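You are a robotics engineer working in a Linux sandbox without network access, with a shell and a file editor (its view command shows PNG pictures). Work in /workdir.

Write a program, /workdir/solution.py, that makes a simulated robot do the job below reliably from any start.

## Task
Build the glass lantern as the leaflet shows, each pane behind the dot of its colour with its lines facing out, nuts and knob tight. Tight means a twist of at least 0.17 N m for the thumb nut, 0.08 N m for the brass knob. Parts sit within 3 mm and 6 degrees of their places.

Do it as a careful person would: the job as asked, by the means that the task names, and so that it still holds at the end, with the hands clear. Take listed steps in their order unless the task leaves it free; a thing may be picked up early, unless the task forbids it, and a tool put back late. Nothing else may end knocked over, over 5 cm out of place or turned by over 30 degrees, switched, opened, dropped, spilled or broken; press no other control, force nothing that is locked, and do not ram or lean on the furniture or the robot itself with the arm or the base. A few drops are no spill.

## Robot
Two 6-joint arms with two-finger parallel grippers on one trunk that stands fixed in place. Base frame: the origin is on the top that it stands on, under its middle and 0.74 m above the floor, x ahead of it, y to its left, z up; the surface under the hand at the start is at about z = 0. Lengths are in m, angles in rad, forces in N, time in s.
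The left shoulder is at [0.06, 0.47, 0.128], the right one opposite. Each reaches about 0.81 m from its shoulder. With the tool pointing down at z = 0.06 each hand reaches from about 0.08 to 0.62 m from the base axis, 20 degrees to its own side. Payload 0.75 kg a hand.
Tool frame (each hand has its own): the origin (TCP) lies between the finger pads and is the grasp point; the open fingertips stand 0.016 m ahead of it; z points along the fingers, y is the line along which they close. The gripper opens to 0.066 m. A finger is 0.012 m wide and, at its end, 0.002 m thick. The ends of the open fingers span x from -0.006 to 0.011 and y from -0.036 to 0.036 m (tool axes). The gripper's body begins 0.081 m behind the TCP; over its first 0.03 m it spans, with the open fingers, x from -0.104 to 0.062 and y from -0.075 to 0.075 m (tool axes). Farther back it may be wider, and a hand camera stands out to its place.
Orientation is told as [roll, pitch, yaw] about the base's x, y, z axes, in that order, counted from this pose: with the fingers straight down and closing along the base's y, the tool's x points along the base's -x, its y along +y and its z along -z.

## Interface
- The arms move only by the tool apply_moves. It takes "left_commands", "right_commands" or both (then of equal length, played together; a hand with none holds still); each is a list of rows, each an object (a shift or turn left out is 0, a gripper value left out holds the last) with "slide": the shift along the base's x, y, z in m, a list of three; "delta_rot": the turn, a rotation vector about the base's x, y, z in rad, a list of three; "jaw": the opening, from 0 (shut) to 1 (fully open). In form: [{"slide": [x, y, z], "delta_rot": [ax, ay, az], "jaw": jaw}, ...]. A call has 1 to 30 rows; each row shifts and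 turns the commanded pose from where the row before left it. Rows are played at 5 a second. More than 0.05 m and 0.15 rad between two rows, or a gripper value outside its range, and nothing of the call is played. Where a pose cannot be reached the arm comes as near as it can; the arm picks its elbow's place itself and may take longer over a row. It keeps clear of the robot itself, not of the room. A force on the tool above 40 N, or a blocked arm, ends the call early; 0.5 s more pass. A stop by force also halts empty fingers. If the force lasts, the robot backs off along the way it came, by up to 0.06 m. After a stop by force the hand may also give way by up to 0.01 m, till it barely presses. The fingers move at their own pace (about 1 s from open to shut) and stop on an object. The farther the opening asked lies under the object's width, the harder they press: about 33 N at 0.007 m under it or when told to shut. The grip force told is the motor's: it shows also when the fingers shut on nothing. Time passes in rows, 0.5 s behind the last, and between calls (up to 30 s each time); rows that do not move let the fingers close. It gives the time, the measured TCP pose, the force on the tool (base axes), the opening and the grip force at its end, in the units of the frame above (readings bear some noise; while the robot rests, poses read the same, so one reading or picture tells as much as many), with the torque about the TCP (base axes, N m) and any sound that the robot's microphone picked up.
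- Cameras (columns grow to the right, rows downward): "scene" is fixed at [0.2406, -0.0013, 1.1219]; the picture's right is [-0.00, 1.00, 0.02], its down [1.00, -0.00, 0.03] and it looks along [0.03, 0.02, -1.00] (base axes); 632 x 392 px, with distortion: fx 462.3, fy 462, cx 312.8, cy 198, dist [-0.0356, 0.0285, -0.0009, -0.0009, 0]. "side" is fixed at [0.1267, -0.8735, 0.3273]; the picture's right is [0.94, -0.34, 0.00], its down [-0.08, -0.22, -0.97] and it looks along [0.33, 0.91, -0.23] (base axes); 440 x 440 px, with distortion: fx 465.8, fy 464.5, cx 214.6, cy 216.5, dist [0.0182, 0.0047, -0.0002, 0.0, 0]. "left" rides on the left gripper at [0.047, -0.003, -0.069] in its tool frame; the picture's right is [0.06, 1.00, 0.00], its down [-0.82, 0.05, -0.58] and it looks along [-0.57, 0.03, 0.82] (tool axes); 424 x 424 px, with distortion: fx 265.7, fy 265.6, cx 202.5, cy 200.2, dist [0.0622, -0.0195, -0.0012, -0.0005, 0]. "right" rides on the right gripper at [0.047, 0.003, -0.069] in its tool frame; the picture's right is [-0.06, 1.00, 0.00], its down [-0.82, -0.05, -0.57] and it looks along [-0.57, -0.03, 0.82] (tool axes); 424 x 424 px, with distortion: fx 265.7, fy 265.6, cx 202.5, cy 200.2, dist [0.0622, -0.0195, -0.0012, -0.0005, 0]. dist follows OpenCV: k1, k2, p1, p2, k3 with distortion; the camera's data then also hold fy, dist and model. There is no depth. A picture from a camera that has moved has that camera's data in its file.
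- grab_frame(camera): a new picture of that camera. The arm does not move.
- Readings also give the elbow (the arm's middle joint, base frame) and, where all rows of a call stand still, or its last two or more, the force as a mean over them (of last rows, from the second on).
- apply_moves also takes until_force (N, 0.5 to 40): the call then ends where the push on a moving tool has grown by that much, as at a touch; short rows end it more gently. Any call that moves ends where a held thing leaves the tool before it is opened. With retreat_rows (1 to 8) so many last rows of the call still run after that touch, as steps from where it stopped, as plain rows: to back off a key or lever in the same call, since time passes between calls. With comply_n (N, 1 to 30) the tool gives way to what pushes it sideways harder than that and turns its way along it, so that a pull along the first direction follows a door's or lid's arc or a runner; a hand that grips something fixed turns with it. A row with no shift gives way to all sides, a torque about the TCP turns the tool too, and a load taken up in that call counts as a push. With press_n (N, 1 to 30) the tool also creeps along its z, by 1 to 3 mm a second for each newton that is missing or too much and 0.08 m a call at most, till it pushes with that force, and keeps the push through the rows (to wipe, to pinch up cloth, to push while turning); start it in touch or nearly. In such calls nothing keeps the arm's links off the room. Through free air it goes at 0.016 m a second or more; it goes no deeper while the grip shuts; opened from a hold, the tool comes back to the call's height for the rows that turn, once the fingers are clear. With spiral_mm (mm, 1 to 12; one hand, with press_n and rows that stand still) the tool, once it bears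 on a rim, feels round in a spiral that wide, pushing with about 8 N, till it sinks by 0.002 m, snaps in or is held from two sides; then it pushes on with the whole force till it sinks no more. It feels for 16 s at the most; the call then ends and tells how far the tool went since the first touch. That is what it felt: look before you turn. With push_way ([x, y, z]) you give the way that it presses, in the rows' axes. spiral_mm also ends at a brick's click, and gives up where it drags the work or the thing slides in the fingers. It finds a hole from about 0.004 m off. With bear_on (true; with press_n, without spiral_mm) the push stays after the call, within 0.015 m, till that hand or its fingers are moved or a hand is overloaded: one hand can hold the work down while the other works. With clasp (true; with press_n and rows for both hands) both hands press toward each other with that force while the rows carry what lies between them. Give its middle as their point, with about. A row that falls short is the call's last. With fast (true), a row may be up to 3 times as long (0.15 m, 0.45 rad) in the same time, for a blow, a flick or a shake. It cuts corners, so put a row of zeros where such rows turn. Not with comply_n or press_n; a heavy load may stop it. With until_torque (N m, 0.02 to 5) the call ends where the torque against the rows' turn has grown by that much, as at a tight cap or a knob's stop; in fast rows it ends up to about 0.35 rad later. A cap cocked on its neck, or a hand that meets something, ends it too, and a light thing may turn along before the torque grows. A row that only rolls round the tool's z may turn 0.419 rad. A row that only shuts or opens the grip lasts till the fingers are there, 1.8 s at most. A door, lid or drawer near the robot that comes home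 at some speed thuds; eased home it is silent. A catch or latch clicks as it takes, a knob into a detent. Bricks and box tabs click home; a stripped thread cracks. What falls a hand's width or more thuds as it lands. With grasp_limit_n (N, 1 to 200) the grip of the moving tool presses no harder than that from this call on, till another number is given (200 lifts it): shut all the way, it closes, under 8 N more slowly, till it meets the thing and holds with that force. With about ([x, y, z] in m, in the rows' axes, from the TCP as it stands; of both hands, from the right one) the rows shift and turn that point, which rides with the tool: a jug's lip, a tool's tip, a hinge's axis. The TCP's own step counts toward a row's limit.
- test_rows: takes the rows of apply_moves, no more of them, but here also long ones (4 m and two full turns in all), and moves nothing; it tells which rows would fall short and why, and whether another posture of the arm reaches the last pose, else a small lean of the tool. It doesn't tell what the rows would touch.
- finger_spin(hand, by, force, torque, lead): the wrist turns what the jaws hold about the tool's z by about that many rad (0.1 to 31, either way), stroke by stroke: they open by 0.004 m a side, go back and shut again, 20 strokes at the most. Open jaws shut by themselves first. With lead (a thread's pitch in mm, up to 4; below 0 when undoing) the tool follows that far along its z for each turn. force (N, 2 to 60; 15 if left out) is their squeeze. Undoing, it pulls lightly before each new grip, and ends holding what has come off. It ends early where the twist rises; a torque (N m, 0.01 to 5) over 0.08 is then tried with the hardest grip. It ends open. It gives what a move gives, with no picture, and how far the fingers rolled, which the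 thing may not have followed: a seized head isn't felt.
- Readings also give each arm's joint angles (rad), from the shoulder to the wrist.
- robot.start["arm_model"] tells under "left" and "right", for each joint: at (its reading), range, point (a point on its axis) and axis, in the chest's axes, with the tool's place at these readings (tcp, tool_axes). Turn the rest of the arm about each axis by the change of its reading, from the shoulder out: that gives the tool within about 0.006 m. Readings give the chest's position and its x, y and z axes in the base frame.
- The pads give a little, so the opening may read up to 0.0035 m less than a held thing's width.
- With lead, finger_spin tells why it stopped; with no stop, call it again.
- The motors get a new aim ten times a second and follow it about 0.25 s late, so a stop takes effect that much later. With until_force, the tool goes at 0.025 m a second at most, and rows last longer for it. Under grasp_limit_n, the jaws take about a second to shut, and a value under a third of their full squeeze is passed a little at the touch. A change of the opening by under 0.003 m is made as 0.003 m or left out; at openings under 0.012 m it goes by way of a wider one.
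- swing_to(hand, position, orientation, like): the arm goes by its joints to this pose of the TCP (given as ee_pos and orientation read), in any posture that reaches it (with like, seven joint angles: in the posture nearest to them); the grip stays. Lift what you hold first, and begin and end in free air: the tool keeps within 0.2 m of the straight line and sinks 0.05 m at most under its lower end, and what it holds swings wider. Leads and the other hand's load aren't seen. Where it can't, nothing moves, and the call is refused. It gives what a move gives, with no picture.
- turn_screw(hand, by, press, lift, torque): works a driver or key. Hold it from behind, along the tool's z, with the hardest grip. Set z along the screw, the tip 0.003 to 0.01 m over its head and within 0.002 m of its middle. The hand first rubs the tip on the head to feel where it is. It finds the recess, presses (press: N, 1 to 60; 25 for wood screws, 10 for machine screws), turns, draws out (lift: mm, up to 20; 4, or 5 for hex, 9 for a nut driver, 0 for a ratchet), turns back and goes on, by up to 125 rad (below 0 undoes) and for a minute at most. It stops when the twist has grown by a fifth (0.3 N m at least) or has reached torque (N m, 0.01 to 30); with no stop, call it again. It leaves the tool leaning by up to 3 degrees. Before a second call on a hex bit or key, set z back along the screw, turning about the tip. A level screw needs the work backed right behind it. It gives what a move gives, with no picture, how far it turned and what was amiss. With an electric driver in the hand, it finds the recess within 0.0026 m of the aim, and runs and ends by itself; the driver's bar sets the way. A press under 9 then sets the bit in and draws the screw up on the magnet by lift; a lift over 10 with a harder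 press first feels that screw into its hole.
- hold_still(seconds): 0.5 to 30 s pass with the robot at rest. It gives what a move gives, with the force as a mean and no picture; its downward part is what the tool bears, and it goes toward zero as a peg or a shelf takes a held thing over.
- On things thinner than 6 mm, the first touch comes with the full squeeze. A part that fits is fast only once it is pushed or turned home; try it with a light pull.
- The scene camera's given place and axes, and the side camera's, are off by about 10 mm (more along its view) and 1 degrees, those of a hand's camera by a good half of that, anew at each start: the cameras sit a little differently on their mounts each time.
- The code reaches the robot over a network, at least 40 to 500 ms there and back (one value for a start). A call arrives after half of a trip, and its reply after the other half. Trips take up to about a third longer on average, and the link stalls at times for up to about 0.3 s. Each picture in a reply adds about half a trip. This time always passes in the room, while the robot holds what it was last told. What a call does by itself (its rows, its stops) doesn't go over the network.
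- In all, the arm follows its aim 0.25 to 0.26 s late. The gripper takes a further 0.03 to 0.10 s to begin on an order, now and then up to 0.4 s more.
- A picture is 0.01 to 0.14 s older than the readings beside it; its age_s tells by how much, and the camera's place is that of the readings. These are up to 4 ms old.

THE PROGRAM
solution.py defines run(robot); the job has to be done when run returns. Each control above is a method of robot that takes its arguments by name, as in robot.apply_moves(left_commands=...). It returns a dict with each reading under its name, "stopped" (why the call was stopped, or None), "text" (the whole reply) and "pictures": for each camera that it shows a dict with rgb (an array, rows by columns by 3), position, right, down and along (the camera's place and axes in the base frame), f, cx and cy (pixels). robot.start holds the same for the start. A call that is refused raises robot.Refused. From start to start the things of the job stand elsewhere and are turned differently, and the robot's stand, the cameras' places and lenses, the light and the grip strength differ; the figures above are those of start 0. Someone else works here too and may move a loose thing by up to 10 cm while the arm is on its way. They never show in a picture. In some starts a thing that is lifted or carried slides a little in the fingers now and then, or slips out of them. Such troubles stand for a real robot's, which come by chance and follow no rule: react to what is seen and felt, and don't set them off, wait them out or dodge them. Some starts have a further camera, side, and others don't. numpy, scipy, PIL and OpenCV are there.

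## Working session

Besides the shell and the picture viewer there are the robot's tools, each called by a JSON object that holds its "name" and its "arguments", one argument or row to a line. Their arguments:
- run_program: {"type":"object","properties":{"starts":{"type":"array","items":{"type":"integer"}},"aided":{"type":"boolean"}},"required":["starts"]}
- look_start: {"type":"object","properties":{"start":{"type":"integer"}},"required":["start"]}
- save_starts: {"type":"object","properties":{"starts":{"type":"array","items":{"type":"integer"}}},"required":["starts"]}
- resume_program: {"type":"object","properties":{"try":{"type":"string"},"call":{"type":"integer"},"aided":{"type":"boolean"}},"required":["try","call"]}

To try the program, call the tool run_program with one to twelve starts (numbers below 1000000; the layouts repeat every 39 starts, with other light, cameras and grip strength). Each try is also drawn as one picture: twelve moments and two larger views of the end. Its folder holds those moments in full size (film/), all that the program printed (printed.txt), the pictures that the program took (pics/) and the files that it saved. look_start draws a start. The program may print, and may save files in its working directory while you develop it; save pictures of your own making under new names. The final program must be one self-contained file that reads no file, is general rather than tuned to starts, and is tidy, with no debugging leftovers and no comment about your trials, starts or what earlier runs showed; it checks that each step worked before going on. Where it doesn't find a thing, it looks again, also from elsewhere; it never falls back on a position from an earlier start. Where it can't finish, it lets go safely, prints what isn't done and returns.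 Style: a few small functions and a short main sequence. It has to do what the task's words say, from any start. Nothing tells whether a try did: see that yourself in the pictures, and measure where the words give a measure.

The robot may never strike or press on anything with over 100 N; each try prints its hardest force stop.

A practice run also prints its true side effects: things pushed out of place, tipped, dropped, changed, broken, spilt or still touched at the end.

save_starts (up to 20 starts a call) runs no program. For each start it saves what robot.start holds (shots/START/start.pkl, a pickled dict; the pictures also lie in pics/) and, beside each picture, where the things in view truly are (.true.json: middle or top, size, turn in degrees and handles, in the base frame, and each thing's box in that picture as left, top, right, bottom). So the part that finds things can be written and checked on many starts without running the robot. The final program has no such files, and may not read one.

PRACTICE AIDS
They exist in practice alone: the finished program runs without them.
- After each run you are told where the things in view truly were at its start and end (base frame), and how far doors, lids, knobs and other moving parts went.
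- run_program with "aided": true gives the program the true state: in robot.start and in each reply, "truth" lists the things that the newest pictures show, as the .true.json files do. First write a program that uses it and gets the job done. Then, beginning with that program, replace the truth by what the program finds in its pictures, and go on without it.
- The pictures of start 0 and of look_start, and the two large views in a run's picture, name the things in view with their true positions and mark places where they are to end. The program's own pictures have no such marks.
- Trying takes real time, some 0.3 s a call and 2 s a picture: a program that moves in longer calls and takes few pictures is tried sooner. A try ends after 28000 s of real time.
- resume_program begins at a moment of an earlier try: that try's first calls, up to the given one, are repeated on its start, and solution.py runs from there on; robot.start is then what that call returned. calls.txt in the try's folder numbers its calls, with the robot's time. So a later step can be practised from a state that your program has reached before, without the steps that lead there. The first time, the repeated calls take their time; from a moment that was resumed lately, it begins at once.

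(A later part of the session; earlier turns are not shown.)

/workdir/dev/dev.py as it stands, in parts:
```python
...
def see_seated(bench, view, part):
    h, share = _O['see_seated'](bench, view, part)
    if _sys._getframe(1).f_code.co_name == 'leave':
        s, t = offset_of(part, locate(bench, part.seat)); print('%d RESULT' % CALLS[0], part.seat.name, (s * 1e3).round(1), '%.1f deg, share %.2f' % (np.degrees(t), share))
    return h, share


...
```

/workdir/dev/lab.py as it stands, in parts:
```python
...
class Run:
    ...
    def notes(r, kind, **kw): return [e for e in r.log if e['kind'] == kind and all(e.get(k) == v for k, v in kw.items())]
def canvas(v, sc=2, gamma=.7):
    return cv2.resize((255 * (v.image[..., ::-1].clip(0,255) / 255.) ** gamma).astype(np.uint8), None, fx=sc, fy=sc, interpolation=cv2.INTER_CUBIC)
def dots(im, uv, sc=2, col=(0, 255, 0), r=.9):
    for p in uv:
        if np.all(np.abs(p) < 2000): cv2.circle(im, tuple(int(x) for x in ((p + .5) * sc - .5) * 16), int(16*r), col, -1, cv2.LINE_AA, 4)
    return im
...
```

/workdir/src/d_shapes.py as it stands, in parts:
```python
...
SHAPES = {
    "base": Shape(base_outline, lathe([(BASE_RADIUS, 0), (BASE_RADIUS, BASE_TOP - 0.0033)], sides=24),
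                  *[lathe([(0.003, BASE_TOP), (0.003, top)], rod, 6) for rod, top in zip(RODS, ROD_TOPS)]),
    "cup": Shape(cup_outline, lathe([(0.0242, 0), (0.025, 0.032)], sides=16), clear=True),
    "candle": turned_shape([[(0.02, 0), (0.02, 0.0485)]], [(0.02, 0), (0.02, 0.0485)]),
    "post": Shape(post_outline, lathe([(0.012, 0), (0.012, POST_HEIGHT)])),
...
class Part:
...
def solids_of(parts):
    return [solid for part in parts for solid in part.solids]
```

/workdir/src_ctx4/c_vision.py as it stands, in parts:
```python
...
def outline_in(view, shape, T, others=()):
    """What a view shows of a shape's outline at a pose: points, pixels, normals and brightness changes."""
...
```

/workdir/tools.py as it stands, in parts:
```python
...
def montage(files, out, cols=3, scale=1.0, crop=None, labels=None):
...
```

```bash
cd /workdir; for s in 43 66 75 76 56 67 80 48; do echo "=== $s"; grep -v " fit \|spot\|LINED\| plan \| grip \| roll \|----\|CAUGHT False\|STUDIED\|RECOVER\|STOP" runs/026_start$s/printed.txt | sed 's/(the readings.*//; s/; the commanded.*//; s/ \+/ /g; s/RESULT //; s/ deg, share//' | cut -c1-110 | grep -v "STOCK {" | head -48 | tr '\n' '|'; echo; done
```

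```text
=== 43
103 STOCK complete 106s ring(526,432,13) cap(453,-162,0) candle(448,-298,0) cup(161,75,-1) nut(159,296,13) nut|103 LANE [0.392 0.06 ] [0.286 0.035] [0.18 0.01] over 0.160 -> 0.030 room 0.005|121 SHIFTED cup [0.161 0.075] [0.398 0.276]|136 LANE [0.313 0.044] [0.246 0.027] [0.18 0.01] over 0.108 -> 0.030 room 0.005|151 LANE [0.241 0.027] [0.211 0.019] [0.18 0.01] over 0.064 -> 0.030 room 0.005|166 LANE [0.178 0.011] [0.179 0.011] [0.18 0.01] over 0.030 -> 0.030 room 0.005|263 STOCK complete 73s ring(526,434,13) cap(454,-161,0) candle(449,-298,2) cup(398,276,0) nut(143,368,13) nut(|289 cup [ 0.2 0.4 -0. ] 0.0 0.79|312 candle [ 0.6 -0.5 0.1] 0.0 0.88|339 post 1 [ 0. -0.1 -0.9] -0.7 0.91|361 post 2 [ 0.3 -0.1 0.7] -0.5 0.71|386 post 3 [-0.1 0.4 -0. ] 0.2 0.76|409 post 4 [ 0.2 -0.3 -0.4] -0.0 0.88|433 post 5 [ 0.1 0.1 -0.2] -0.4 0.89|453 post 6 [-0.2 -0.2 -0.6] -0.4 0.89|508 blue pane [-0. -0.3 -8.4] -0.5 0.88|532 purple pane [-0. 0.1 0.4] -0.2 0.93|554 red pane [ 0. 0.2 -2.6] -0.3 0.93|581 orange pane [ 0. -0.1 3.7] 0.4 0.85|603 yellow pane [-0. -1. 1.8] 0.3 0.85|627 green pane [ 0. -0.2 2.7] 0.4 0.90|652 top ring [-1.2 -0.3 0.5] -0.5 0.69| 701 CAUGHT True [1.1 2.7 8.8]|Trouble: the fingers missed the nut|782 STOCK complete 8s cap(454,-162,0) nut(165,236,13) nut(142,368,13) knob(562,-200,1)|Trouble: the fingers missed the nut|859 STOCK complete 8s cap(454,-163,3) nut(142,368,12) nut(165,236,14) knob(563,-201,3)|Trouble: the fingers missed the nut|938 STOCK complete 9s cap(454,-162,1) nut(142,368,12) nut(165,236,13) knob(562,-201,0)|Trouble: the fingers missed the nut|Not done: thumb nut 1, thumb nut 2, thumb nut 3, cap, knob|948 END |
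=== 66
100 STOCK complete 110s ring(469,442,15) cap(198,-420,1) candle(327,-187,0) cup(517,-252,0) nut(188,273,14) nu|100 LANE [0.286 0.055] [0.233 0.029] [0.18 0.004] over 0.106 -> 0.024 room 0.005|117 LANE [0.214 0.041] [0.197 0.022] [0.18 0.004] over 0.069 -> 0.024 room 0.005|132 LANE [0.18 0.016] [0.18 0.01] [0.18 0.004] over 0.036 -> 0.024 room 0.005|149 LANE [0.179 0.006] [0.18 0.005] [0.18 0.004] over 0.026 -> 0.024 room 0.005|246 STOCK complete 37s ring(469,442,15) cap(198,-420,1) candle(326,-187,0) cup(517,-252,0) nut(198,394,13) nut|269 cup [ 0.2 0.9 -0.4] 0.0 0.82|289 candle [-0.3 0.8 -0.1] 0.0 0.91|318 post 1 [-0.1 -0. -2.3] 2.3 0.67|338 post 2 [ 0.1 -0.2 0.4] 0.1 0.83|359 post 3 [ 0. -0. -1.6] -1.3 0.90|380 post 4 [ 0.1 -0.1 -0.7] -0.4 0.79|400 post 5 [-0. 0.2 -1.9] -0.6 0.89|420 post 6 [-0. -0.1 -1.6] -0.3 0.87|447 yellow pane [ 0. 0.3 -1.7] 0.2 0.94|493 green pane [0. 0.1 0.5] -0.0 0.96|Trouble: stopped in row 16 (right hand): the force on the tool passed its limit at 40 N |Trouble: stopped in row 22 (right hand): the force on the tool passed its limit at 40 N |Trouble: stopped in row 18 (right hand): the force on the tool passed its limit at 44 N |Trouble: stopped in row 17 (right hand): the force on the tool passed its limit at 41 N |Not done: blue pane, purple pane, red pane, orange pane, top ring, thumb nut 1, thumb nut 2, thumb nut 3, cap,|573 END |
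=== 75
102 STOCK complete 106s ring(572,359,15) cap(503,-327,2) candle(404,-107,0) cup(412,-311,0) nut(141,105,0) nut|102 LANE [0.304 0.05 ] [0.242 0.032] [0.18 0.014] over 0.109 -> 0.034 room 0.005|120 SHIFTED nut [0.141 0.106] [0.126 0.182]|137 LANE [0.233 0.013] [0.207 0.02 ] [0.18 0.014] over 0.048 -> 0.034 room 0.005|154 LANE [0.183 0.005] [0.181 0.005] [0.18 0.006] over 0.025 -> 0.026 room -0.005|251 STOCK complete 74s ring(571,358,15) cap(503,-326,1) candle(404,-107,1) cup(411,-311,1) nut(124,182,-1) nut|275 cup [ 0.2 -0.4 0.2] 0.0 0.75|297 candle [0.4 1.7 0.4] 0.0 0.88|326 post 1 [-0.1 -0.6 -2.4] 0.4 0.82|353 post 2 [ 0.2 -0.4 -0.3] -0.4 0.69|383 post 3 [ 0.2 -0.4 0.4] -0.9 0.71|407 post 4 [-0.5 0.9 -1.5] -0.1 0.79|429 post 5 [-0. -0.2 -1.8] 0.2 0.82|451 post 6 [ 0.2 0.4 -1. ] -1.1 0.67|488 blue pane [ 0. 0.2 -4.4] -0.8 0.92|518 purple pane [-0. -0.1 4.4] -0.4 0.87|540 red pane [-0. -0.2 5.7] -0.3 0.87|LEAVE-FAIL the red pane is not in its place|560 orange pane [-0. -0. 6.2] -0.2 0.88|LEAVE-FAIL the orange pane is not in its place|582 yellow pane [-0. -0.6 5.3] -0.4 0.89|LEAVE-FAIL the yellow pane is not in its place|604 green pane [-0. 0.1 1.2] 0.3 0.97|755 top ring [-0. -1.7 0.6] -2.0 0.73| 784 CAUGHT True [5.4 0.3 0.7]| 861 TIGHT True turned -0.005 torque 0.35 [ 0.4 -8.8 16. ]|865 thumb nut 1 [ 0.1 -0.1 2.2] 0.0 0.65|Trouble: stopped in row 4 (left hand): the held thing left the tool|988 SHIFTED nut [0.2 0.435] [0.347 0.006]|Trouble: the thumb nut 2 does not take its thread|Trouble: the thumb nut 2 does not take its thread|Trouble: the thumb nut 2 does not take its thread|Not done: thumb nut 2, thumb nut 3, cap, knob|1487 END |
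=== 76
101 STOCK complete 109s ring(519,290,16) cap(570,-458,-2) candle(633,-356,0) cup(201,-513,-1) nut(337,101,0) n|101 LANE [ 0.307 -0.059] [ 0.268 -0.038] [ 0.228 -0.038] over 0.064 -> 0.000 room 0.015|117 LANE [ 0.238 -0.058] [ 0.231 -0.048] [ 0.224 -0.038] over 0.022 -> 0.000 room 0.055|132 LANE [ 0.229 -0.037] [ 0.228 -0.038] [ 0.228 -0.038] over 0.000 -> 0.000 room 0.077|229 STOCK complete 25s ring(520,290,16) cap(571,-459,-1) candle(633,-357,0) cup(201,-513,-2) nut(203,293,14) n|279 cup [-0.1 0.2 3. ] 0.0 0.75|301 candle [-0.6 -0.2 0.3] 0.0 0.91|324 post 1 [ 0.2 0.3 -1.5] 0.1 0.94|348 post 2 [-0.1 -0. -1.1] 0.2 0.91|374 post 3 [-0.1 -0.3 -0.5] 0.7 0.93|396 post 4 [0.1 0. 1.1] 0.7 0.82|420 post 5 [ 0.1 -0. 1.5] 0.7 0.98|440 post 6 [-0.1 0.3 -0.5] 0.3 0.97|466 blue pane [ 0. -0.3 1.7] -0.2 0.90|488 purple pane [ 0. -0.4 -0.2] 0.7 0.92|520 red pane [ 0.1 -1.1 5.1] 0.4 0.88|LEAVE-FAIL the red pane is not in its place|544 orange pane [-0. 0.1 5.1] 0.2 0.83|LEAVE-FAIL the orange pane is not in its place|566 yellow pane [-0. 0.2 5.3] 0.6 0.88|LEAVE-FAIL the yellow pane is not in its place|589 green pane [-0. 0.2 1.7] 0.2 0.99|614 top ring [ 0.8 0.9 -0.4] 0.5 0.80| 639 CAUGHT True [1.7 0.1 4. ]| 713 TIGHT True turned 0.040 torque 0.36 [-2.6 3.2 6.4]|717 thumb nut 1 [ 0.1 -0.2 0.8] 0.0 0.88| 742 CAUGHT True [2.9 0.1 4.7]| 820 TIGHT True turned 0.036 torque 0.35 [-1.4 4.3 6. ]|824 thumb nut 2 [-0.4 0.6 0.6] 0.0 0.98|844 SHIFTED nut [0.338 0.101] [0.111 0.086]|Trouble: stopped in row 5 (right hand): the held thing left the tool|Trouble: no nut was found|Trouble: no nut was found|Trouble: no nut was found|Not done: thumb nut 3, cap, knob|1093 END |
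=== 56
100 STOCK complete 73s ring(472,434,15) cap(551,-333,1) candle(142,-339,0) cup(429,-25,0) nut(196,188,13) nut(|100 LANE [0.222 0.026] [ 0.213 -0.001] [ 0.204 -0.028] over 0.057 -> 0.000 room 0.036|116 LANE [ 0.221 -0.029] [ 0.22 -0.032] [ 0.22 -0.034] over 0.004 -> 0.000 room 0.023|213 STOCK complete 58s ring(472,434,15) cap(552,-333,0) candle(142,-339,0) cup(429,-25,0) nut(177,314,13) nut(|240 cup [-0.3 0.5 0.1] 0.0 0.84|260 candle [ 0.2 -0. 0.5] 0.0 0.90|283 post 1 [ 0.5 0.6 -1.9] -0.5 0.94|309 post 2 [ 0. -0. -1.1] 0.3 0.83|329 post 3 [-0.1 -0.5 -1.4] -0.9 0.91|357 post 4 [ 0.4 0. -1. ] 0.2 0.87|379 post 5 [-0.6 0.2 -0.6] -0.3 0.92|475 post 6 [ 0.1 -0.1 12.3] 0.2 0.19|LEAVE-FAIL the post 6 is not in its place|505 red pane [-0. -0.1 29.5] 1.0 0.62|LEAVE-FAIL the red pane is not in its place|527 orange pane [0.4 1.1 1.3] 0.3 0.83|555 yellow pane [0.1 0.3 0.3] 0.0 0.96|577 green pane [-0.2 -0.4 -0.7] -0.2 0.88|601 blue pane [-0.3 -0.8 0.2] -0.6 0.96|624 purple pane [ 0.1 0.3 -2.6] 0.3 0.77|Trouble: stopped in row 5 (left hand): the held thing left the tool|Trouble: no ring was found|Trouble: no ring was found|Trouble: no ring was found|Not done: top ring, thumb nut 1, thumb nut 2, thumb nut 3, cap, knob|890 END |
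=== 67
103 STOCK complete 111s ring(566,299,14) cap(605,-361,0) candle(514,-228,0) cup(215,-115,0) nut(208,285,13) nu|103 LANE [ 0.375 -0.051] [ 0.302 -0.044] [ 0.228 -0.038] over 0.133 -> 0.000 room 0.015|119 SHIFTED cup [ 0.216 -0.116] [ 0.222 -0.219]|136 SHIFTED nut [0.176 0.01 ] [0.11 0.131]|153 LANE [ 0.3 -0.049] [ 0.264 -0.044] [ 0.228 -0.038] over 0.056 -> 0.000 room 0.054|170 LANE [ 0.224 -0.039] [ 0.224 -0.038] [ 0.224 -0.038] over 0.000 -> 0.000 room 0.073|267 STOCK complete 72s ring(566,299,14) cap(605,-361,-1) candle(514,-229,0) cup(222,-219,-1) nut(110,132,0) nu|289 cup [-0.5 0.1 -0.2] 0.0 0.77|309 candle [0.4 0.1 0.2] 0.0 0.88|334 post 1 [ 0. -0.1 -0.7] -1.2 0.82|363 post 2 [-0.1 -0. -1.1] -0.4 0.78|385 post 3 [0.6 0. 1.3] -0.6 0.98|407 post 4 [ 0. -0.1 0.7] 0.3 1.00|430 post 5 [ 0.4 0.5 -0.9] 0.3 0.92|458 post 6 [ 0.1 0. -0.4] 0.6 0.89|487 red pane [0. 0.4 3. ] 0.3 0.95|511 orange pane [-0. -0. 2.9] 0.0 0.94|535 yellow pane [-0. -0.5 9.8] 0.4 0.82|LEAVE-FAIL the yellow pane is not in its place|Trouble: stopped in row 19 (right hand): the force on the tool passed its limit at 40 N |Trouble: no pane was found|Trouble: no pane was found|Trouble: no pane was found|Not done: green pane, blue pane, purple pane, top ring, thumb nut 1, thumb nut 2, thumb nut 3, cap, knob|801 END |
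=== 80
103 STOCK complete 112s ring(524,350,15) cap(480,-446,1) candle(454,-251,0) cup(173,-185,-1) nut(202,347,14) n|103 LANE [0.373 0.032] [ 0.3 -0.003] [ 0.228 -0.038] over 0.130 -> 0.000 room 0.035|119 LANE [ 0.318 -0.012] [ 0.273 -0.025] [ 0.228 -0.038] over 0.072 -> 0.000 room 0.035|136 LANE [ 0.248 -0.049] [ 0.238 -0.043] [ 0.228 -0.038] over 0.017 -> 0.000 room 0.031|151 LANE [ 0.235 -0.036] [ 0.232 -0.037] [ 0.228 -0.038] over 0.004 -> 0.000 room 0.035|248 STOCK complete 53s ring(525,350,15) cap(480,-446,1) candle(455,-251,1) cup(174,-184,-1) nut(204,276,13) nu|271 cup [ 0.7 -0. -0.2] 0.0 0.79|291 candle [-0.7 0.2 0.1] 0.0 0.88|316 post 1 [ 0.7 0.1 -0.6] 0.7 0.92|338 post 2 [-0.1 0.1 -0.6] -1.3 0.95|360 post 3 [-0. 0. -0.9] -0.3 0.95|383 post 4 [-0.2 -0. 0.4] 0.2 0.88|405 post 5 [-0.7 0.5 4.3] 2.1 0.71|427 post 6 [-0.3 1. 5.2] -1.3 0.61|LEAVE-FAIL the post 6 is not in its place|451 red pane [-0. -0.6 2. ] 0.3 0.93|483 orange pane [-0. -0.1 5.6] -0.3 1.00|LEAVE-FAIL the orange pane is not in its place|505 yellow pane [0. 0.8 2.2] 0.4 0.90|527 green pane [0. 0. 2.7] 0.5 0.93|554 blue pane [-0. -0.7 -1.1] 0.1 0.82|Trouble: stopped in row 8 (right hand): the force on the tool passed its limit at 40 N |Trouble: stopped in row 12 (right hand): the force on the tool passed its limit at 40 N |Trouble: stopped in row 16 (right hand): the force on the tool passed its limit at 40 N |Trouble: stopped in row 16 (right hand): the force on the tool passed its limit at 40 N |Not done: purple pane, top ring, thumb nut 1, thumb nut 2, thumb nut 3, cap, knob|Trouble: the pane did not stay where it was set down|804 END |
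=== 48
103 STOCK complete 115s ring(556,394,16) cap(462,-137,0) candle(187,18,2) cup(579,-225,-1) nut(214,377,14) nut|103 LANE [0.379 0.043] [0.279 0.01 ] [ 0.18 -0.022] over 0.139 -> 0.000 room 0.012|121 SHIFTED candle [0.188 0.018] [0.126 0.148]|136 LANE [0.305 0.027] [0.243 0.003] [ 0.18 -0.022] over 0.089 -> 0.000 room 0.012|151 LANE [0.231 0.005] [ 0.206 -0.009] [ 0.18 -0.022] over 0.040 -> 0.000 room 0.012|166 LANE [ 0.179 -0.018] [ 0.18 -0.02] [ 0.18 -0.022] over 0.003 -> 0.000 room 0.012|263 STOCK complete 66s ring(555,393,17) cap(461,-137,0) candle(124,149,1) cup(576,-226,1) nut(253,196,0) nut(2|287 cup [-0.5 0.4 -0.3] 0.0 0.75|310 candle [ 0.2 -0.2 0.4] 0.0 0.90|330 post 1 [ 0.1 -0.3 1.7] -0.9 0.84|353 post 2 [0.1 0. 1. ] -1.0 0.76|377 post 3 [ 0.2 -0.2 -0.6] 0.1 0.83|399 post 4 [-0.2 0.2 -3. ] -3.3 0.68|420 post 5 [ 0.1 0.1 -0.2] 0.2 0.87|442 post 6 [ 0.5 0.9 -1.5] -0.1 0.85|471 blue pane [-0. -0.3 2. ] -0.5 1.00|495 purple pane [ 0. -0.9 2. ] -0.1 0.93|516 red pane [-0. -0.9 4.7] -0.2 0.90|538 orange pane [0. 0.7 4.2] -0.2 0.93|558 yellow pane [-0. 0.7 2. ] -0.5 0.95|578 green pane [-0. -0.1 1.1] -0.1 0.88|603 top ring [-0.1 -0.2 -1.2] 0.5 0.84|Trouble: stopped in row 4 (left hand): the held thing left the tool|Trouble: stopped in row 10 (left hand): the force on the tool passed its limit at 40 N |Trouble: stopped in row 5 (left hand): the held thing left the tool| 872 CAUGHT True [ 0.2 5.5 17. ]| 990 TIGHT False turned 0.255 torque 0.12 [ 0.1 -5.3 15.8]| 1016 TIGHT False turned 0.110 torque 0.28 [-0.1 -7.9 11.3]| 1041 TIGHT False turned 0.303 torque 0.11 [-0.5 -6.6 10.7]|Trouble: the fingers missed the nut|Not done: thumb nut 1, thumb nut 2, thumb nut 3, cap, knob|1053 END |
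```

```bash
cd /workdir && p() { awk -v a=$2 -v b=$3 '{n=$1; gsub(/[\[\]]/,"",n); if (n+0>=a && n+0<=b) print}' runs/026_start$1/printed.txt | sed 's/(the readings.*//; s/; the commanded.*//; s/ \+/ /g; s/ -0\.0\b/ 0/g; s/ 0\.0\b/ 0/g; s/ fit / /' | cut -c1-130; }; declare -f p > tmp/p.sh; p 66 447 520; echo; p 67 535 588
```

```text
 447 lantern/leave base 0.98 n104 0.2 -0.6 0.4 0 0 -0.1
 447 seated/leave pane 0.94 n31 0.3 0 6.6 0 0 0.2
447 RESULT yellow pane [ 0. 0.3 -1.7] 0.2 deg, share 0.94
447 ---- green pane
 447 plan pane green right cost 1.59 lean 0.12 q5 1.05 -> 1.71 (0.1s)
 449 standing/take pane 1.00 n74 0.4 0 -0.9 0 0 -0.2
 451 standing/close_in pane 0.94 n72 0.4 0 -0.7 0 0 -0.1
 453 standing/close_in pane 0.88 n69 0.2 0.1 0.4 0 0 0
 454 grip pane opening 0.0051 off 0.1 -0.4 1.6 
 456 held/take pane 0.95 n54 -0.7 0.5 0.1 0.5 0.5 0.2
 458 held/hover pane 0.85 n54 0.1 0 -0.1 0 0 0
 458 lantern/hover base 0.99 n153 -0.1 0.5 -0.8 0 0 0
 460 held/line_up pane 0.88 n54 -0.1 -0.1 0 -0.1 0.1 0
 460 lantern/line_up base 0.99 n141 0.1 0.2 0.1 0 0 0
 462 held/line_up pane 0.90 n54 0 0.1 0 0 0 0
 462 lantern/line_up base 0.99 n139 0.1 -0.2 0.1 0 0 0
 464 held/line_up pane 0.89 n54 0.1 0 0 0 0 0
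 464 lantern/line_up base 0.99 n141 -0.3 0 0.2 0 0 -0.1
 466 held/line_up pane 0.83 n54 -0.1 0.1 0 0 0 0
 466 lantern/line_up base 0.99 n141 0.3 -0.1 -0.7 0 0 0.1
 468 held/line_up pane 0.92 n54 0.1 0 0 0 0 0
 468 lantern/line_up base 0.99 n139 -0.2 0.1 0.3 0 0 0
 470 held/line_up pane 0.90 n54 -0.1 -0.1 0 -0.1 0.1 0
 470 lantern/line_up base 0.99 n140 0.2 0.1 0.3 0 0 0
 472 held/line_up pane 0.90 n49 0 0 0.1 0 -0.1 0
 472 lantern/line_up base 0.99 n138 -0.1 0.1 -0.2 0 0 0
 474 held/line_up pane 0.87 n54 0.1 -0.1 -0.1 -0.1 0 0
 474 lantern/line_up base 0.99 n143 -0.1 -0.2 0.1 0 0 0
 476 held/line_up pane 0.89 n54 0.1 0.1 0 0 0 0
 476 lantern/line_up base 0.99 n140 0.1 -0.1 -0.1 0 0 0
 476 LINED probe [0. 0.] off [ 0.06 -0.94 5.33] turn 0.2 tilt [ 5.6 -1.6] [1.1 6.2 6.6]
 478 held/height_held pane 0.94 n49 0.6 -0.2 -0.1 -0.1 -0.3 0
 480 held/line_up pane 0.92 n54 -0.3 0.3 0.2 0.2 0.1 0
 480 lantern/line_up base 0.99 n140 0.1 0 0.2 0 0 0
 482 held/line_up pane 0.91 n53 -0.1 0 0 0 0.1 0
 482 lantern/line_up base 0.99 n139 0.2 -0.1 -0.1 0 0 0
 482 LINED probe [0. 0.] off [-0.48 -0.24 0.21] turn 0.2 tilt [ 5.3 -1.4] [1.3 4.4 4.2]
 484 held/height_held pane 0.91 n47 0.2 -0.2 -0.1 -0.1 -0.1 0
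 486 held/height_held pane 0.88 n14 -6.1 3.5 7.0 1.5 3.0 0
 488 held/height_held pane 0.87 n12 -1.1 1.2 -0.3 0 -0.1 0
 490 held/height_held pane 0.96 n11 -1.6 0.8 -4.3 1.4 2.8 0.1
 493 lantern/leave base 0.99 n70 -0.4 0.3 0.2 0 0 0.1
 493 seated/leave pane 0.96 n28 0 0.1 -0.2 0 0 0
493 RESULT green pane [0. 0.1 0.5] 0 deg, share 0.96
493 ---- blue pane
 493 plan pane blue right cost 0.98 lean -0.24 q5 1.26 -> 0.92 (0.2s)
 495 standing/take pane 1.00 n52 -0.4 -0.1 0.2 0 0 -0.3
 497 standing/close_in pane 0.98 n61 -0.5 0.1 0.4 0 0 -0.3
 499 standing/close_in pane 0.82 n96 1.3 0 -0.4 0 0 0.4
 501 standing/close_in pane 0.85 n75 0.4 0 -0.3 0 0 0.1
 502 grip pane opening 0.0051 off 0.1 -0.4 1.3 
 504 held/take pane 0.84 n60 2.5 0.4 -0.9 0.1 -0.9 -0.1
 506 held/hover pane 0.86 n60 -0.3 -0.2 0.1 -0.1 0.1 -0.1
 506 lantern/hover base 1.00 n42 -0.1 0.1 -0.1 0 0 -0.1
 508 held/line_up pane 0.84 n60 0.4 0.1 -0.1 0.1 -0.1 0
 508 lantern/line_up base 1.00 n50 0.3 0 0 0 0 0
 510 held/line_up pane 0.88 n60 0 0 0 0 0 0
 510 lantern/line_up base 1.00 n49 -0.2 -0.1 0 0 0 0
 510 LINED probe [0. 0.] off [ 0.06 -0.46 1.83] turn 0.1 tilt [-0.1 0.2] [ 2.1 29.7 8.3]
 512 held/height_held pane 0.90 n53 0.6 0.5 -0.3 0.1 -0.2 0
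 514 held/line_up pane 0.92 n59 0.9 0.5 -0.4 0.2 -0.3 0
 514 lantern/line_up base 1.00 n50 -0.1 0 0 0 0 0
 516 held/line_up pane 0.88 n53 -0.8 -0.6 0.3 -0.3 0.3 0
 516 lantern/line_up base 1.00 n52 -0.1 0 0.1 0 0 0
 518 held/line_up pane 0.84 n52 0.2 0.1 0 0 -0.1 0
 518 lantern/line_up base 1.00 n50 0 -0.2 0 0 0 0
 518 LINED probe [0. 0.] off [ 0.31 -0.5 2.78] turn -0.1 tilt [ 0.1 -0.3] [ 2.3 28.4 8.3]
 520 held/height_held pane 0.87 n46 -0.1 0.1 0 0 0 0

 535 lantern/leave base 1.00 n39 0.1 -0.4 0.3 0 0 0
 535 seated/leave pane 0.82 n51 0.5 0.1 7.1 0 0 0.4
535 RESULT yellow pane [-0. -0.5 9.8] 0.4 deg, share 0.82
535 ---- green pane
 535 plan pane green right cost 0.52 lean 0.00 q5 0.42 -> -1.80 (0.1s)
 537 standing/take pane 0.84 n96 -0.1 0 -0.1 0 0 -0.9
 539 standing/close_in pane 0.83 n96 0.1 0 -0.3 0 0 0.4
 541 standing/close_in pane 0.82 n96 -0.4 -0.1 0.5 0 0 -0.6
 542 grip pane opening 0.0053 off -0.3 -1.5 0.1 
 544 held/take pane 0.81 n53 0 1.2 -0.4 0.7 0.1 0.2
 547 held/hover pane 0.81 n54 3.4 -1.4 -2.2 -1.1 -2.9 0
 547 lantern/hover base 0.97 n40 0 -0.2 -0.1 0 0 0.2
 549 held/line_up pane 0.83 n55 1.3 -0.6 0 -0.3 -0.7 -0.1
 549 lantern/line_up base 1.00 n30 0 0.3 0.1 0 0 -0.1
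 551 held/line_up pane 0.77 n54 -1.3 1.1 -0.1 0.6 0.6 0
 551 lantern/line_up base 1.00 n33 0.2 0.1 0.2 0 0 -0.1
 553 held/line_up pane 0.86 n54 -0.2 -0.3 -0.2 -0.2 0.1 0
 553 lantern/line_up base 0.97 n32 -0.3 0 -0.1 0 0 0.1
 555 held/line_up pane 0.76 n54 0.2 -0.4 -0.1 -0.2 -0.1 0
 555 lantern/line_up base 1.00 n30 0.3 0 0.1 0 0 -0.1
 557 held/line_up pane 0.81 n55 1.1 -0.3 -0.2 -0.2 -0.6 -0.1
 557 lantern/line_up base 1.00 n30 0.2 -0.1 -0.1 0 0 0
 559 held/line_up pane 0.73 n55 0.3 -1.0 0 -0.5 -0.2 0
 559 lantern/line_up base 1.00 n28 0 0.1 0.3 0 0 -0.1
 561 held/line_up pane 0.74 n55 0.4 -1.1 -0.1 -0.6 -0.2 0
 561 lantern/line_up base 1.00 n28 0 0.1 0.3 0 0 0
 563 held/line_up pane 0.64 n55 1.1 0.6 -0.4 0.4 -0.6 0
 563 lantern/line_up base 1.00 n33 0.3 -0.3 0.2 0 0 0
 565 held/line_up pane 0.76 n55 1.1 -0.7 -0.2 -0.4 -0.6 0
 565 lantern/line_up base 1.00 n27 0 0 0.3 0 0 0
 567 held/line_up pane 0.61 n53 8.3 -3.3 5.5 -1.1 -3.2 -0.1
 567 lantern/line_up base 1.00 n27 0 0.1 0.3 0 0 0
 569 held/line_up pane 0.63 n58 0.6 -0.9 0.2 -0.3 -0.2 0
 569 lantern/line_up base 1.00 n25 -0.1 0.2 0.3 0 0 0
 571 held/line_up pane 0.67 n58 -0.1 -0.6 0.2 -0.3 0.2 0
 571 lantern/line_up base 1.00 n25 0.2 0 0.3 0 0 0
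 571 LINED probe [0. 0.] off [-1.32 1.24 3.87] turn -0.3 tilt [-0.4 -0.1] [ 8.8 14.4 5.6]
 573 held/height_held pane 0.60 n46 7.7 -3.1 3.7 -1.2 -3.0 -0.2
 575 held/line_up pane 0.65 n53 2.3 -0.6 3.1 0.1 -0.4 0
 575 lantern/line_up base 1.00 n16 -0.1 0.1 0.1 0 0 -0.1
 577 held/line_up pane 0.63 n54 -0.2 -0.7 -0.1 -0.4 0.1 0.1
 577 lantern/line_up base 1.00 n13 -0.1 -0.2 0 0 0 0
 579 held/line_up pane 0.56 n48 3.5 -2.3 4.4 -0.3 -0.3 0.1
 579 lantern/line_up base 1.00 n13 0.2 0 0 0 0 0
 581 held/line_up pane 0.66 n47 0 -1.1 0.1 -0.5 0 0
 581 lantern/line_up base 1.00 n11 -0.1 0.1 0 0 0 0
 581 LINED probe [0. 0.] off [-0.24 0.4 6.3 ] turn 0.3 tilt [-0.2 -0.1] [ 4.4 8. 10.6]
 583 held/height_held pane 0.61 n42 -8.0 -2.5 0.3 0.1 3.6 0.4
 585 held/line_up pane 0.64 n42 0.8 -0.1 -8.1 0 0 0
 585 lantern/line_up base 1.00 n20 0 0.2 0.2 0 0 0.1
 585 LINED probe [0. 1.] off [-0.62 0.71 -4.25] turn -0.1 tilt [ 0. -0.1] [4.8 6.8 5.5]
 587 held/height_held pane 0.63 n47 -5.1 -0.1 -3.7 0.5 3.8 0.5
 [588] STOP apply_moves stopped in row 19 (right hand): the force on the tool passed its limit at 40 N 
588 RECOVER
```

```bash
cd /workdir && . tmp/p.sh; p 66 520 545 | grep -v lantern/; p 80 554 600 | grep -v lantern/; cat > tmp/a.py <<'E'
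from dev.lab import *
ims=[];labs=[]
for d,calls in (('026_start66',(510,512,520,525)),('026_start67',(544,549,567,587)),('026_start80',(560,566,572,578))):
    r=Run(d)
    for c in calls:
        F=[f for f in r.notes('fit') if f['what']=='pane' and f['call']>=c][0]
        v=Vw(r,F['view']); im=canvas(v,1); dots(im,outline_in(v,SHAPES['pane'],F['T'],solids_of([Part(*x) for x in F['parts']]))[1],1); ims.append(im); labs.append('%s %d'%(d[-2:],F['call']))
montage(ims,'tmp/m1.png',4,labels=labs)
E
./py tmp/a.py
```

```text
 520 held/height_held pane 0.87 n46 -0.1 0.1 0 0 0 0
 [521] STOP apply_moves stopped in row 16 (right hand): the force on the tool passed its limit at 40 N 
521 RECOVER
524 ---- blue pane
 526 held/hover pane 0.76 n56 -1.7 -1.2 -5.1 0.2 0.2 -0.1
 528 held/line_up pane 0.79 n56 -0.1 0 0.1 0 0 0
 530 held/line_up pane 0.77 n56 -0.1 -0.1 0.1 0 -0.1 0
 532 held/line_up pane 0.79 n56 0 0 0.1 0 -0.1 0.1
 534 held/line_up pane 0.79 n56 0 0 0 0 -0.1 0.1
 534 LINED probe [0. 0.] off [-0.92 -0.07 2.56] turn -0.1 tilt [-0.3 0. ] [ 1.6 31.7 9.9]
 536 held/height_held pane 0.76 n53 -0.1 0 0.1 0 0 0.1
 [537] STOP apply_moves stopped in row 22 (right hand): the force on the tool passed its limit at 40 N 
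537 RECOVER
540 ---- blue pane
 542 held/hover pane 0.68 n54 -1.5 0.7 6.4 0.5 0.2 0.1
 544 held/line_up pane 0.67 n52 0.1 -0.3 -0.3 0.1 -0.1 0
 554 seated/leave pane 0.82 n28 0.5 0.5 -0.3 0 0 0.1
554 RESULT blue pane [-0. -0.7 -1.1] 0.1 deg, share 0.82
554 ---- purple pane
 554 plan pane purple right cost 0.31 lean 0.00 q5 -2.23 -> 0.77 (0.2s)
 556 standing/take pane 0.90 n72 -1.3 -1.7 -1.2 0 0 0.1
 558 standing/close_in pane 0.93 n70 -0.1 0.1 -0.2 0 0 -0.2
 560 standing/close_in pane 0.86 n69 0.2 -0.2 0.5 0 0 -0.3
 561 grip pane opening 0.0051 off 0.3 -0.2 1.2 
 563 held/take pane 0.83 n40 0.1 -0.3 -0.4 -0.8 -0.8 0
 565 held/hover pane 0.86 n40 0.4 -0.3 0 -0.2 -0.3 0
 567 held/line_up pane 0.87 n42 3.5 1.4 -0.6 0.9 -2.5 0
 569 held/line_up pane 0.81 n42 0 -0.1 0.1 -0.1 0 0
 569 LINED probe [0. 0.] off [0.1 0.17 4.66] turn 0 tilt [-0.2 0. ] [1.3 3.9 6.4]
 571 held/height_held pane 0.80 n36 0.4 0.2 -0.2 0.1 -0.2 0
 [572] STOP apply_moves stopped in row 8 (right hand): the force on the tool passed its limit at 40 N 
572 RECOVER
575 ---- purple pane
 577 held/hover pane 0.56 n42 -5.9 -2.0 -0.8 -1.2 3.7 0
 579 held/line_up pane 0.65 n41 -5.9 -1.7 2.2 -1.1 3.8 0
 581 held/line_up pane 0.71 n37 2.3 1.1 5.5 -0.1 0.4 0
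 583 held/line_up pane 0.87 n33 -5.2 -2.1 -6.1 -1.5 4.3 0
 585 held/line_up pane 0.92 n37 -1.7 -0.7 0.2 -0.4 0.7 0
 587 held/line_up pane 0.90 n37 -0.3 -0.2 0.1 -0.1 0.1 0
 587 LINED probe [0. 0.] off [0.82 0.32 1.65] turn -0.1 tilt [-0.1 0. ] [ 6.9 15. 4.8]
 589 held/height_held pane 0.95 n30 -1.1 -1.2 -0.1 -0.8 0.8 0
 [590] STOP apply_moves stopped in row 12 (right hand): the force on the tool passed its limit at 40 N 
590 RECOVER
593 ---- purple pane
 595 held/hover pane 0.65 n28 -9.0 -3.5 -1.5 -1.3 3.9 0
 597 held/line_up pane 0.82 n24 -7.9 -2.1 2.8 -1.3 2.8 0
 599 held/line_up pane 0.70 n28 6.2 1.6 8.1 0.9 -3.1 0
```

View /workdir/tmp/m1.png

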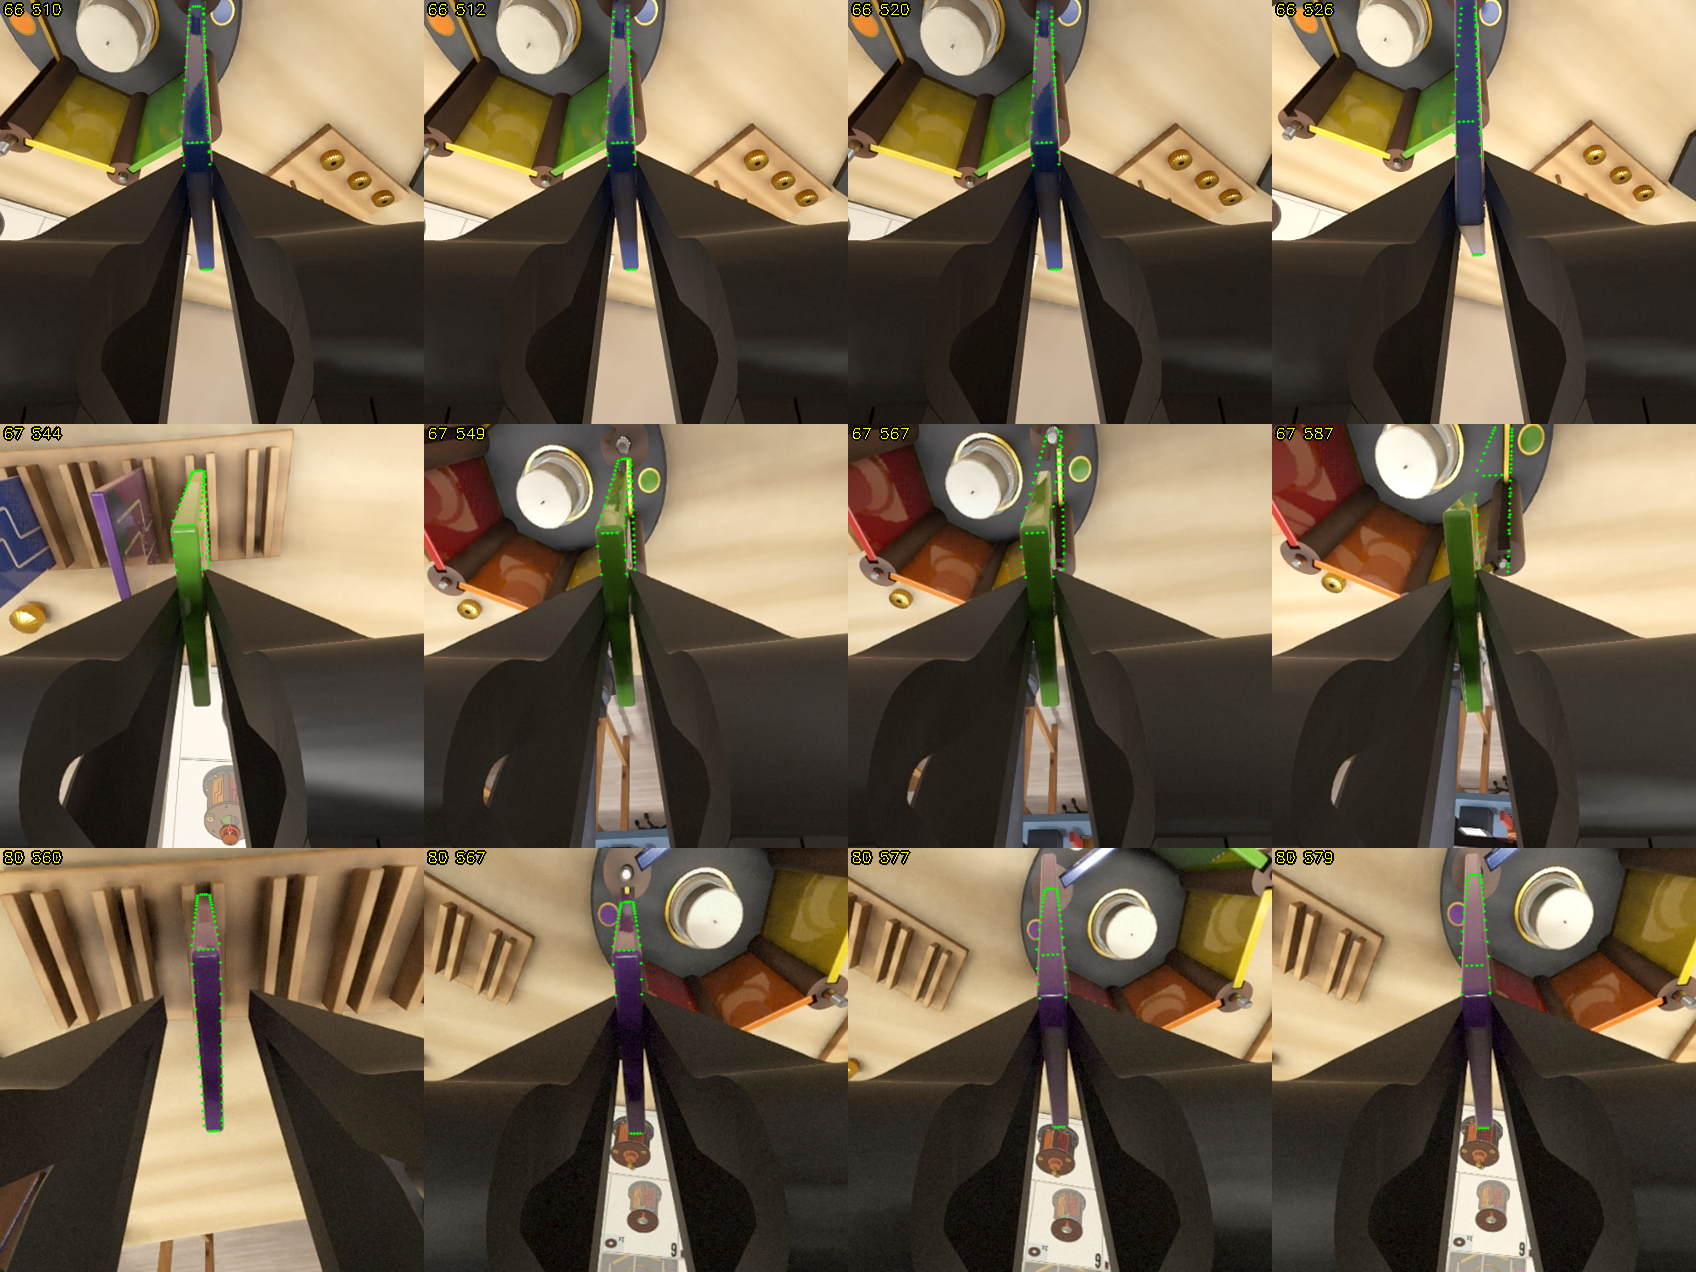

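```bash
cd /workdir && . tmp/p.sh; p 43 652 706 | grep -v lantern/; echo; p 76 844 879 | grep -v lantern/; echo; p 48 603 650 | grep -v lantern/ ; cat > tmp/a.py <<'E'
from dev.lab import *
ims=[];labs=[]
for d,calls in (('026_start43',(661,665,667,672,697)),('026_start76',(852,856,858,863,876)),('026_start48',(612,616,618,622,630)),('026_start75',(874,878,880,884,890))):
    r=Run(d)
    for c in calls:
        F=[f for f in r.notes('fit') if f['what']=='nut' and f['call']>=c][0]
        v=Vw(r,F['view']); im=canvas(v,1); dots(im,outline_in(v,SHAPES['nut'],F['T'])[1],1,r=.6)
        R=[f for f in r.notes('fit') if f['what']=='ring' and f['call']==F['call']]
        if R: dots(im,outline_in(v,SHAPES['ring'],R[0]['T'])[1],1,(255,0,255),r=.7)
        ims.append(im[:300,42:382]); labs.append('%s %d'%(d[-2:],F['call']))
montage(ims,'tmp/m1.png',5,labels=labs)
E
./py tmp/a.py
```

```text
 652 seated/leave ring 0.69 n118 -1.3 0 0.9 0 0 -0.5
652 RESULT top ring [-1.2 -0.3 0.5] -0.5 deg, share 0.69
652 ---- thumb nut 1
 652 plan none nut
 652 plan nut left cost 0.49 lean 0.00 q5 0.16 -> 0.15 (0.1s)
 652 plan nut left cost 0.49 lean 0.00 q5 -0.00 -> 0.15 (0.1s)
 654 standing/take nut 0.88 n64 0 -0.5 -1.5 0 0 0
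 656 standing/close_in nut 0.73 n64 0 0 0.4 0 0 0
 658 standing/close_in nut 0.76 n64 0.2 -0.2 -0.2 0 0 0
 659 grip nut opening 0.0223 off 1.2 0.1 0.3 
 661 held/take nut 0.86 n34 0.3 -0.3 -1.2 0.3 0.1 0
 663 held/hover nut 0.78 n34 -0.1 0.1 -0.1 0.1 0 0
 665 held/line_up nut 0.67 n34 -0.1 -0.3 0.8 0.2 -0.1 0
 667 held/line_up nut 0.69 n34 0 -0.1 0.3 0.1 -0.1 0
 667 LINED probe [0. 0.] off [-0.24 0.07 4.29] turn 0 tilt [ 0.1 -0. ] [ 0.7 -1. 5. ]
 670 roll 5.40 did 5.40 moved [-0.8 1.2 0.1] torque -0.01 [-0.3 -2.3 3.9] 0.0223
 672 held/is_caught nut 0.78 n33 0 -0.1 1.2 3.0 2.0 0
 674 held/is_caught nut 0.90 n34 -0.2 0.3 -0.3 0.3 0.2 0
 674 CAUGHT False [ 0.7 0.8 11.7]
 676 roll -5.40 did -5.40 moved [0.7 0.2 1.1] torque -0.01 [ 0. -2.4 -0.5] 0.0223
 678 held/line_up nut 0.72 n35 0.4 -0.1 0 0 0 0
 678 LINED probe [0. 0.] off [-0.44 -0.5 4.04] turn 0 tilt [-0. -0.1] [ 1.4 -12.7 1.8]
 681 roll 5.40 did 5.39 moved [ 0.8 0.6 -1.6] torque 0.08 [ 0.6 -0.1 1.9] 0.0226
 683 held/is_caught nut 0.81 n35 -2.0 1.9 -0.8 0 0 0
 685 held/is_caught nut 0.84 n35 0.1 -0.2 0 -0.1 -0.1 0
 687 held/is_caught nut 0.87 n34 1.5 -2.0 0 -3.0 -2.0 0.1
 687 CAUGHT False [ 1. -0.5 4.3]
 689 roll -5.38 did -5.38 moved [-0.5 0.1 0.9] torque -0.02 [ 1.6 -4.9 2.6] 0.0223
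 691 held/line_up nut 0.61 n34 0.1 -0.3 0.7 0.5 -0.2 0
 693 held/line_up nut 0.63 n34 -0.1 -0.2 0.3 0.3 -0.1 0
 693 LINED probe [0. 1.] off [-0.57 1.18 4.41] turn 0 tilt [ 0.2 -0. ] [ 0.8 -3.4 6.3]
 696 roll 5.40 did 5.40 moved [-0.6 1.3 0.1] torque -0.02 [ 0. -4.9 9.2] 0.0223
 698 held/is_caught nut 0.68 n34 1.4 -2.1 5.4 2.7 1.7 -0.1
 700 held/is_caught nut 0.77 n33 -2.0 2.7 -3.6 3.0 2.0 -0.1
 701 CAUGHT True [1.1 2.7 8.8]
 705 seated/close_in nut 0.15 n64 0.2 -0.1 2.2 0 0 0

 844 standing/set_down nut 0.89 n64 0.3 -0.2 0.6 0 0 0
844 SHIFTED nut [0.338 0.101] [0.111 0.086]
 844 plan nut right cost 0.49 lean 0.00 q5 -0.36 -> -0.04 (0.1s)
 850 standing/take nut 0.88 n64 -0.9 0.2 -0.6 0 0 0
 852 standing/close_in nut 0.86 n64 -0.1 -1.1 1.8 0 0 0
 854 standing/close_in nut 0.69 n64 -0.5 0.8 -1.1 0 0 0
 855 grip nut opening 0.0239 off 1.1 -0.2 -0.1 
 857 held/take nut 0.74 n36 0.2 0.2 -0.3 -0.8 0 0
 859 held/hover nut 0.74 n36 0.1 0.1 0.3 0.2 -0.3 0
 861 held/line_up nut 0.74 n36 0 0.1 0 0.1 -0.1 0
 861 LINED probe [0. 0.] off [-0.67 -0.13 4.42] turn 0 tilt [ 0.1 -0.3] [1.1 2.7 6.6]
 864 roll 5.40 did 5.40 moved [-1.7 -0.2 -2.3] torque 0.06 [-1.4 -2.1 -1.1] 0.0225
 866 held/is_caught nut 0.68 n35 -0.1 -3.4 1.1 -3.1 0 0
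 868 held/is_caught nut 0.71 n35 0 0.5 -0.5 0.3 0 0
 870 held/is_caught nut 0.74 n35 -0.1 0.5 -0.9 0.5 0 0
 872 held/is_caught nut 0.77 n35 0.3 2.0 0.9 3.4 -0.1 -0.1
 872 CAUGHT False [1. 0.2 4.5]
 874 roll -5.40 did -5.40 moved [ 0.2 -0.3 0.7] torque -0.02 [ 1.7 3.8 -0.3] 0.0225
 876 held/line_up nut 0.79 n35 0.4 0.3 -1.1 0.3 -0.4 0
 878 held/line_up nut 0.77 n35 -0.4 -0.4 -5.3 0 0.1 0
 [879] STOP apply_moves stopped in row 5 (right hand): the held thing left the tool
879 RECOVER

 603 seated/leave ring 0.84 n124 -0.1 -0.1 0.1 0 0 0.5
603 RESULT top ring [-0.1 -0.2 -1.2] 0.5 deg, share 0.84
603 ---- thumb nut 1
 603 plan nut left cost 0.48 lean 0.00 q5 -0.17 -> -0.02 (0.1s)
 603 plan nut left cost 0.49 lean 0.00 q5 0.25 -> -0.02 (0.1s)
 603 plan nut left cost 0.48 lean 0.00 q5 0.06 -> -0.02 (0.1s)
 605 standing/take nut 0.85 n64 -0.4 0.5 -2.1 0 0 0
 607 standing/close_in nut 0.70 n64 0.1 0 -0.2 0 0 0
 609 standing/close_in nut 0.64 n64 -0.4 0.4 0.9 0 0 0
 610 grip nut opening 0.0240 off -0.1 -0.2 1.9 
 612 held/take nut 0.69 n36 0.3 -0.3 -0.8 0.8 0.8 0
 614 held/hover nut 0.69 n36 0.2 0.2 0 3.1 -0.8 0
 616 held/line_up nut 0.74 n36 0 -0.2 0.4 0 0 0
 616 LINED probe [0. 0.] off [-0.07 0.38 4.92] turn 0 tilt [-0.4 0.2] [ 2. -12.8 4. ]
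 618 roll 3.60 did 3.59 moved [ 0.4 0.2 -1.2] torque 0.09 [ 0.7 -2.4 4.2] 0.0238
 620 held/is_caught nut 0.67 n36 -0.6 -0.8 -0.9 2.8 -2.5 0.1
 622 held/is_caught nut 0.71 n36 0.1 0.2 -0.7 0.5 -0.4 0
 624 held/is_caught nut 0.86 n35 0.4 0.1 -0.9 0.5 -0.4 0
 624 CAUGHT False [0.3 0.8 5.7]
 625 roll -3.60 did -3.59 moved [-0.6 -1.5 0.7] torque -0.08 [ 0.4 -8.2 2.4] 0.0224
 627 held/line_up nut 0.63 n34 -0.4 -0.4 -0.4 -0.2 0.1 0
 629 held/line_up nut 0.63 n36 0.4 0.1 -5.4 0 0 0
 [630] STOP apply_moves stopped in row 4 (left hand): the held thing left the tool
630 RECOVER
```

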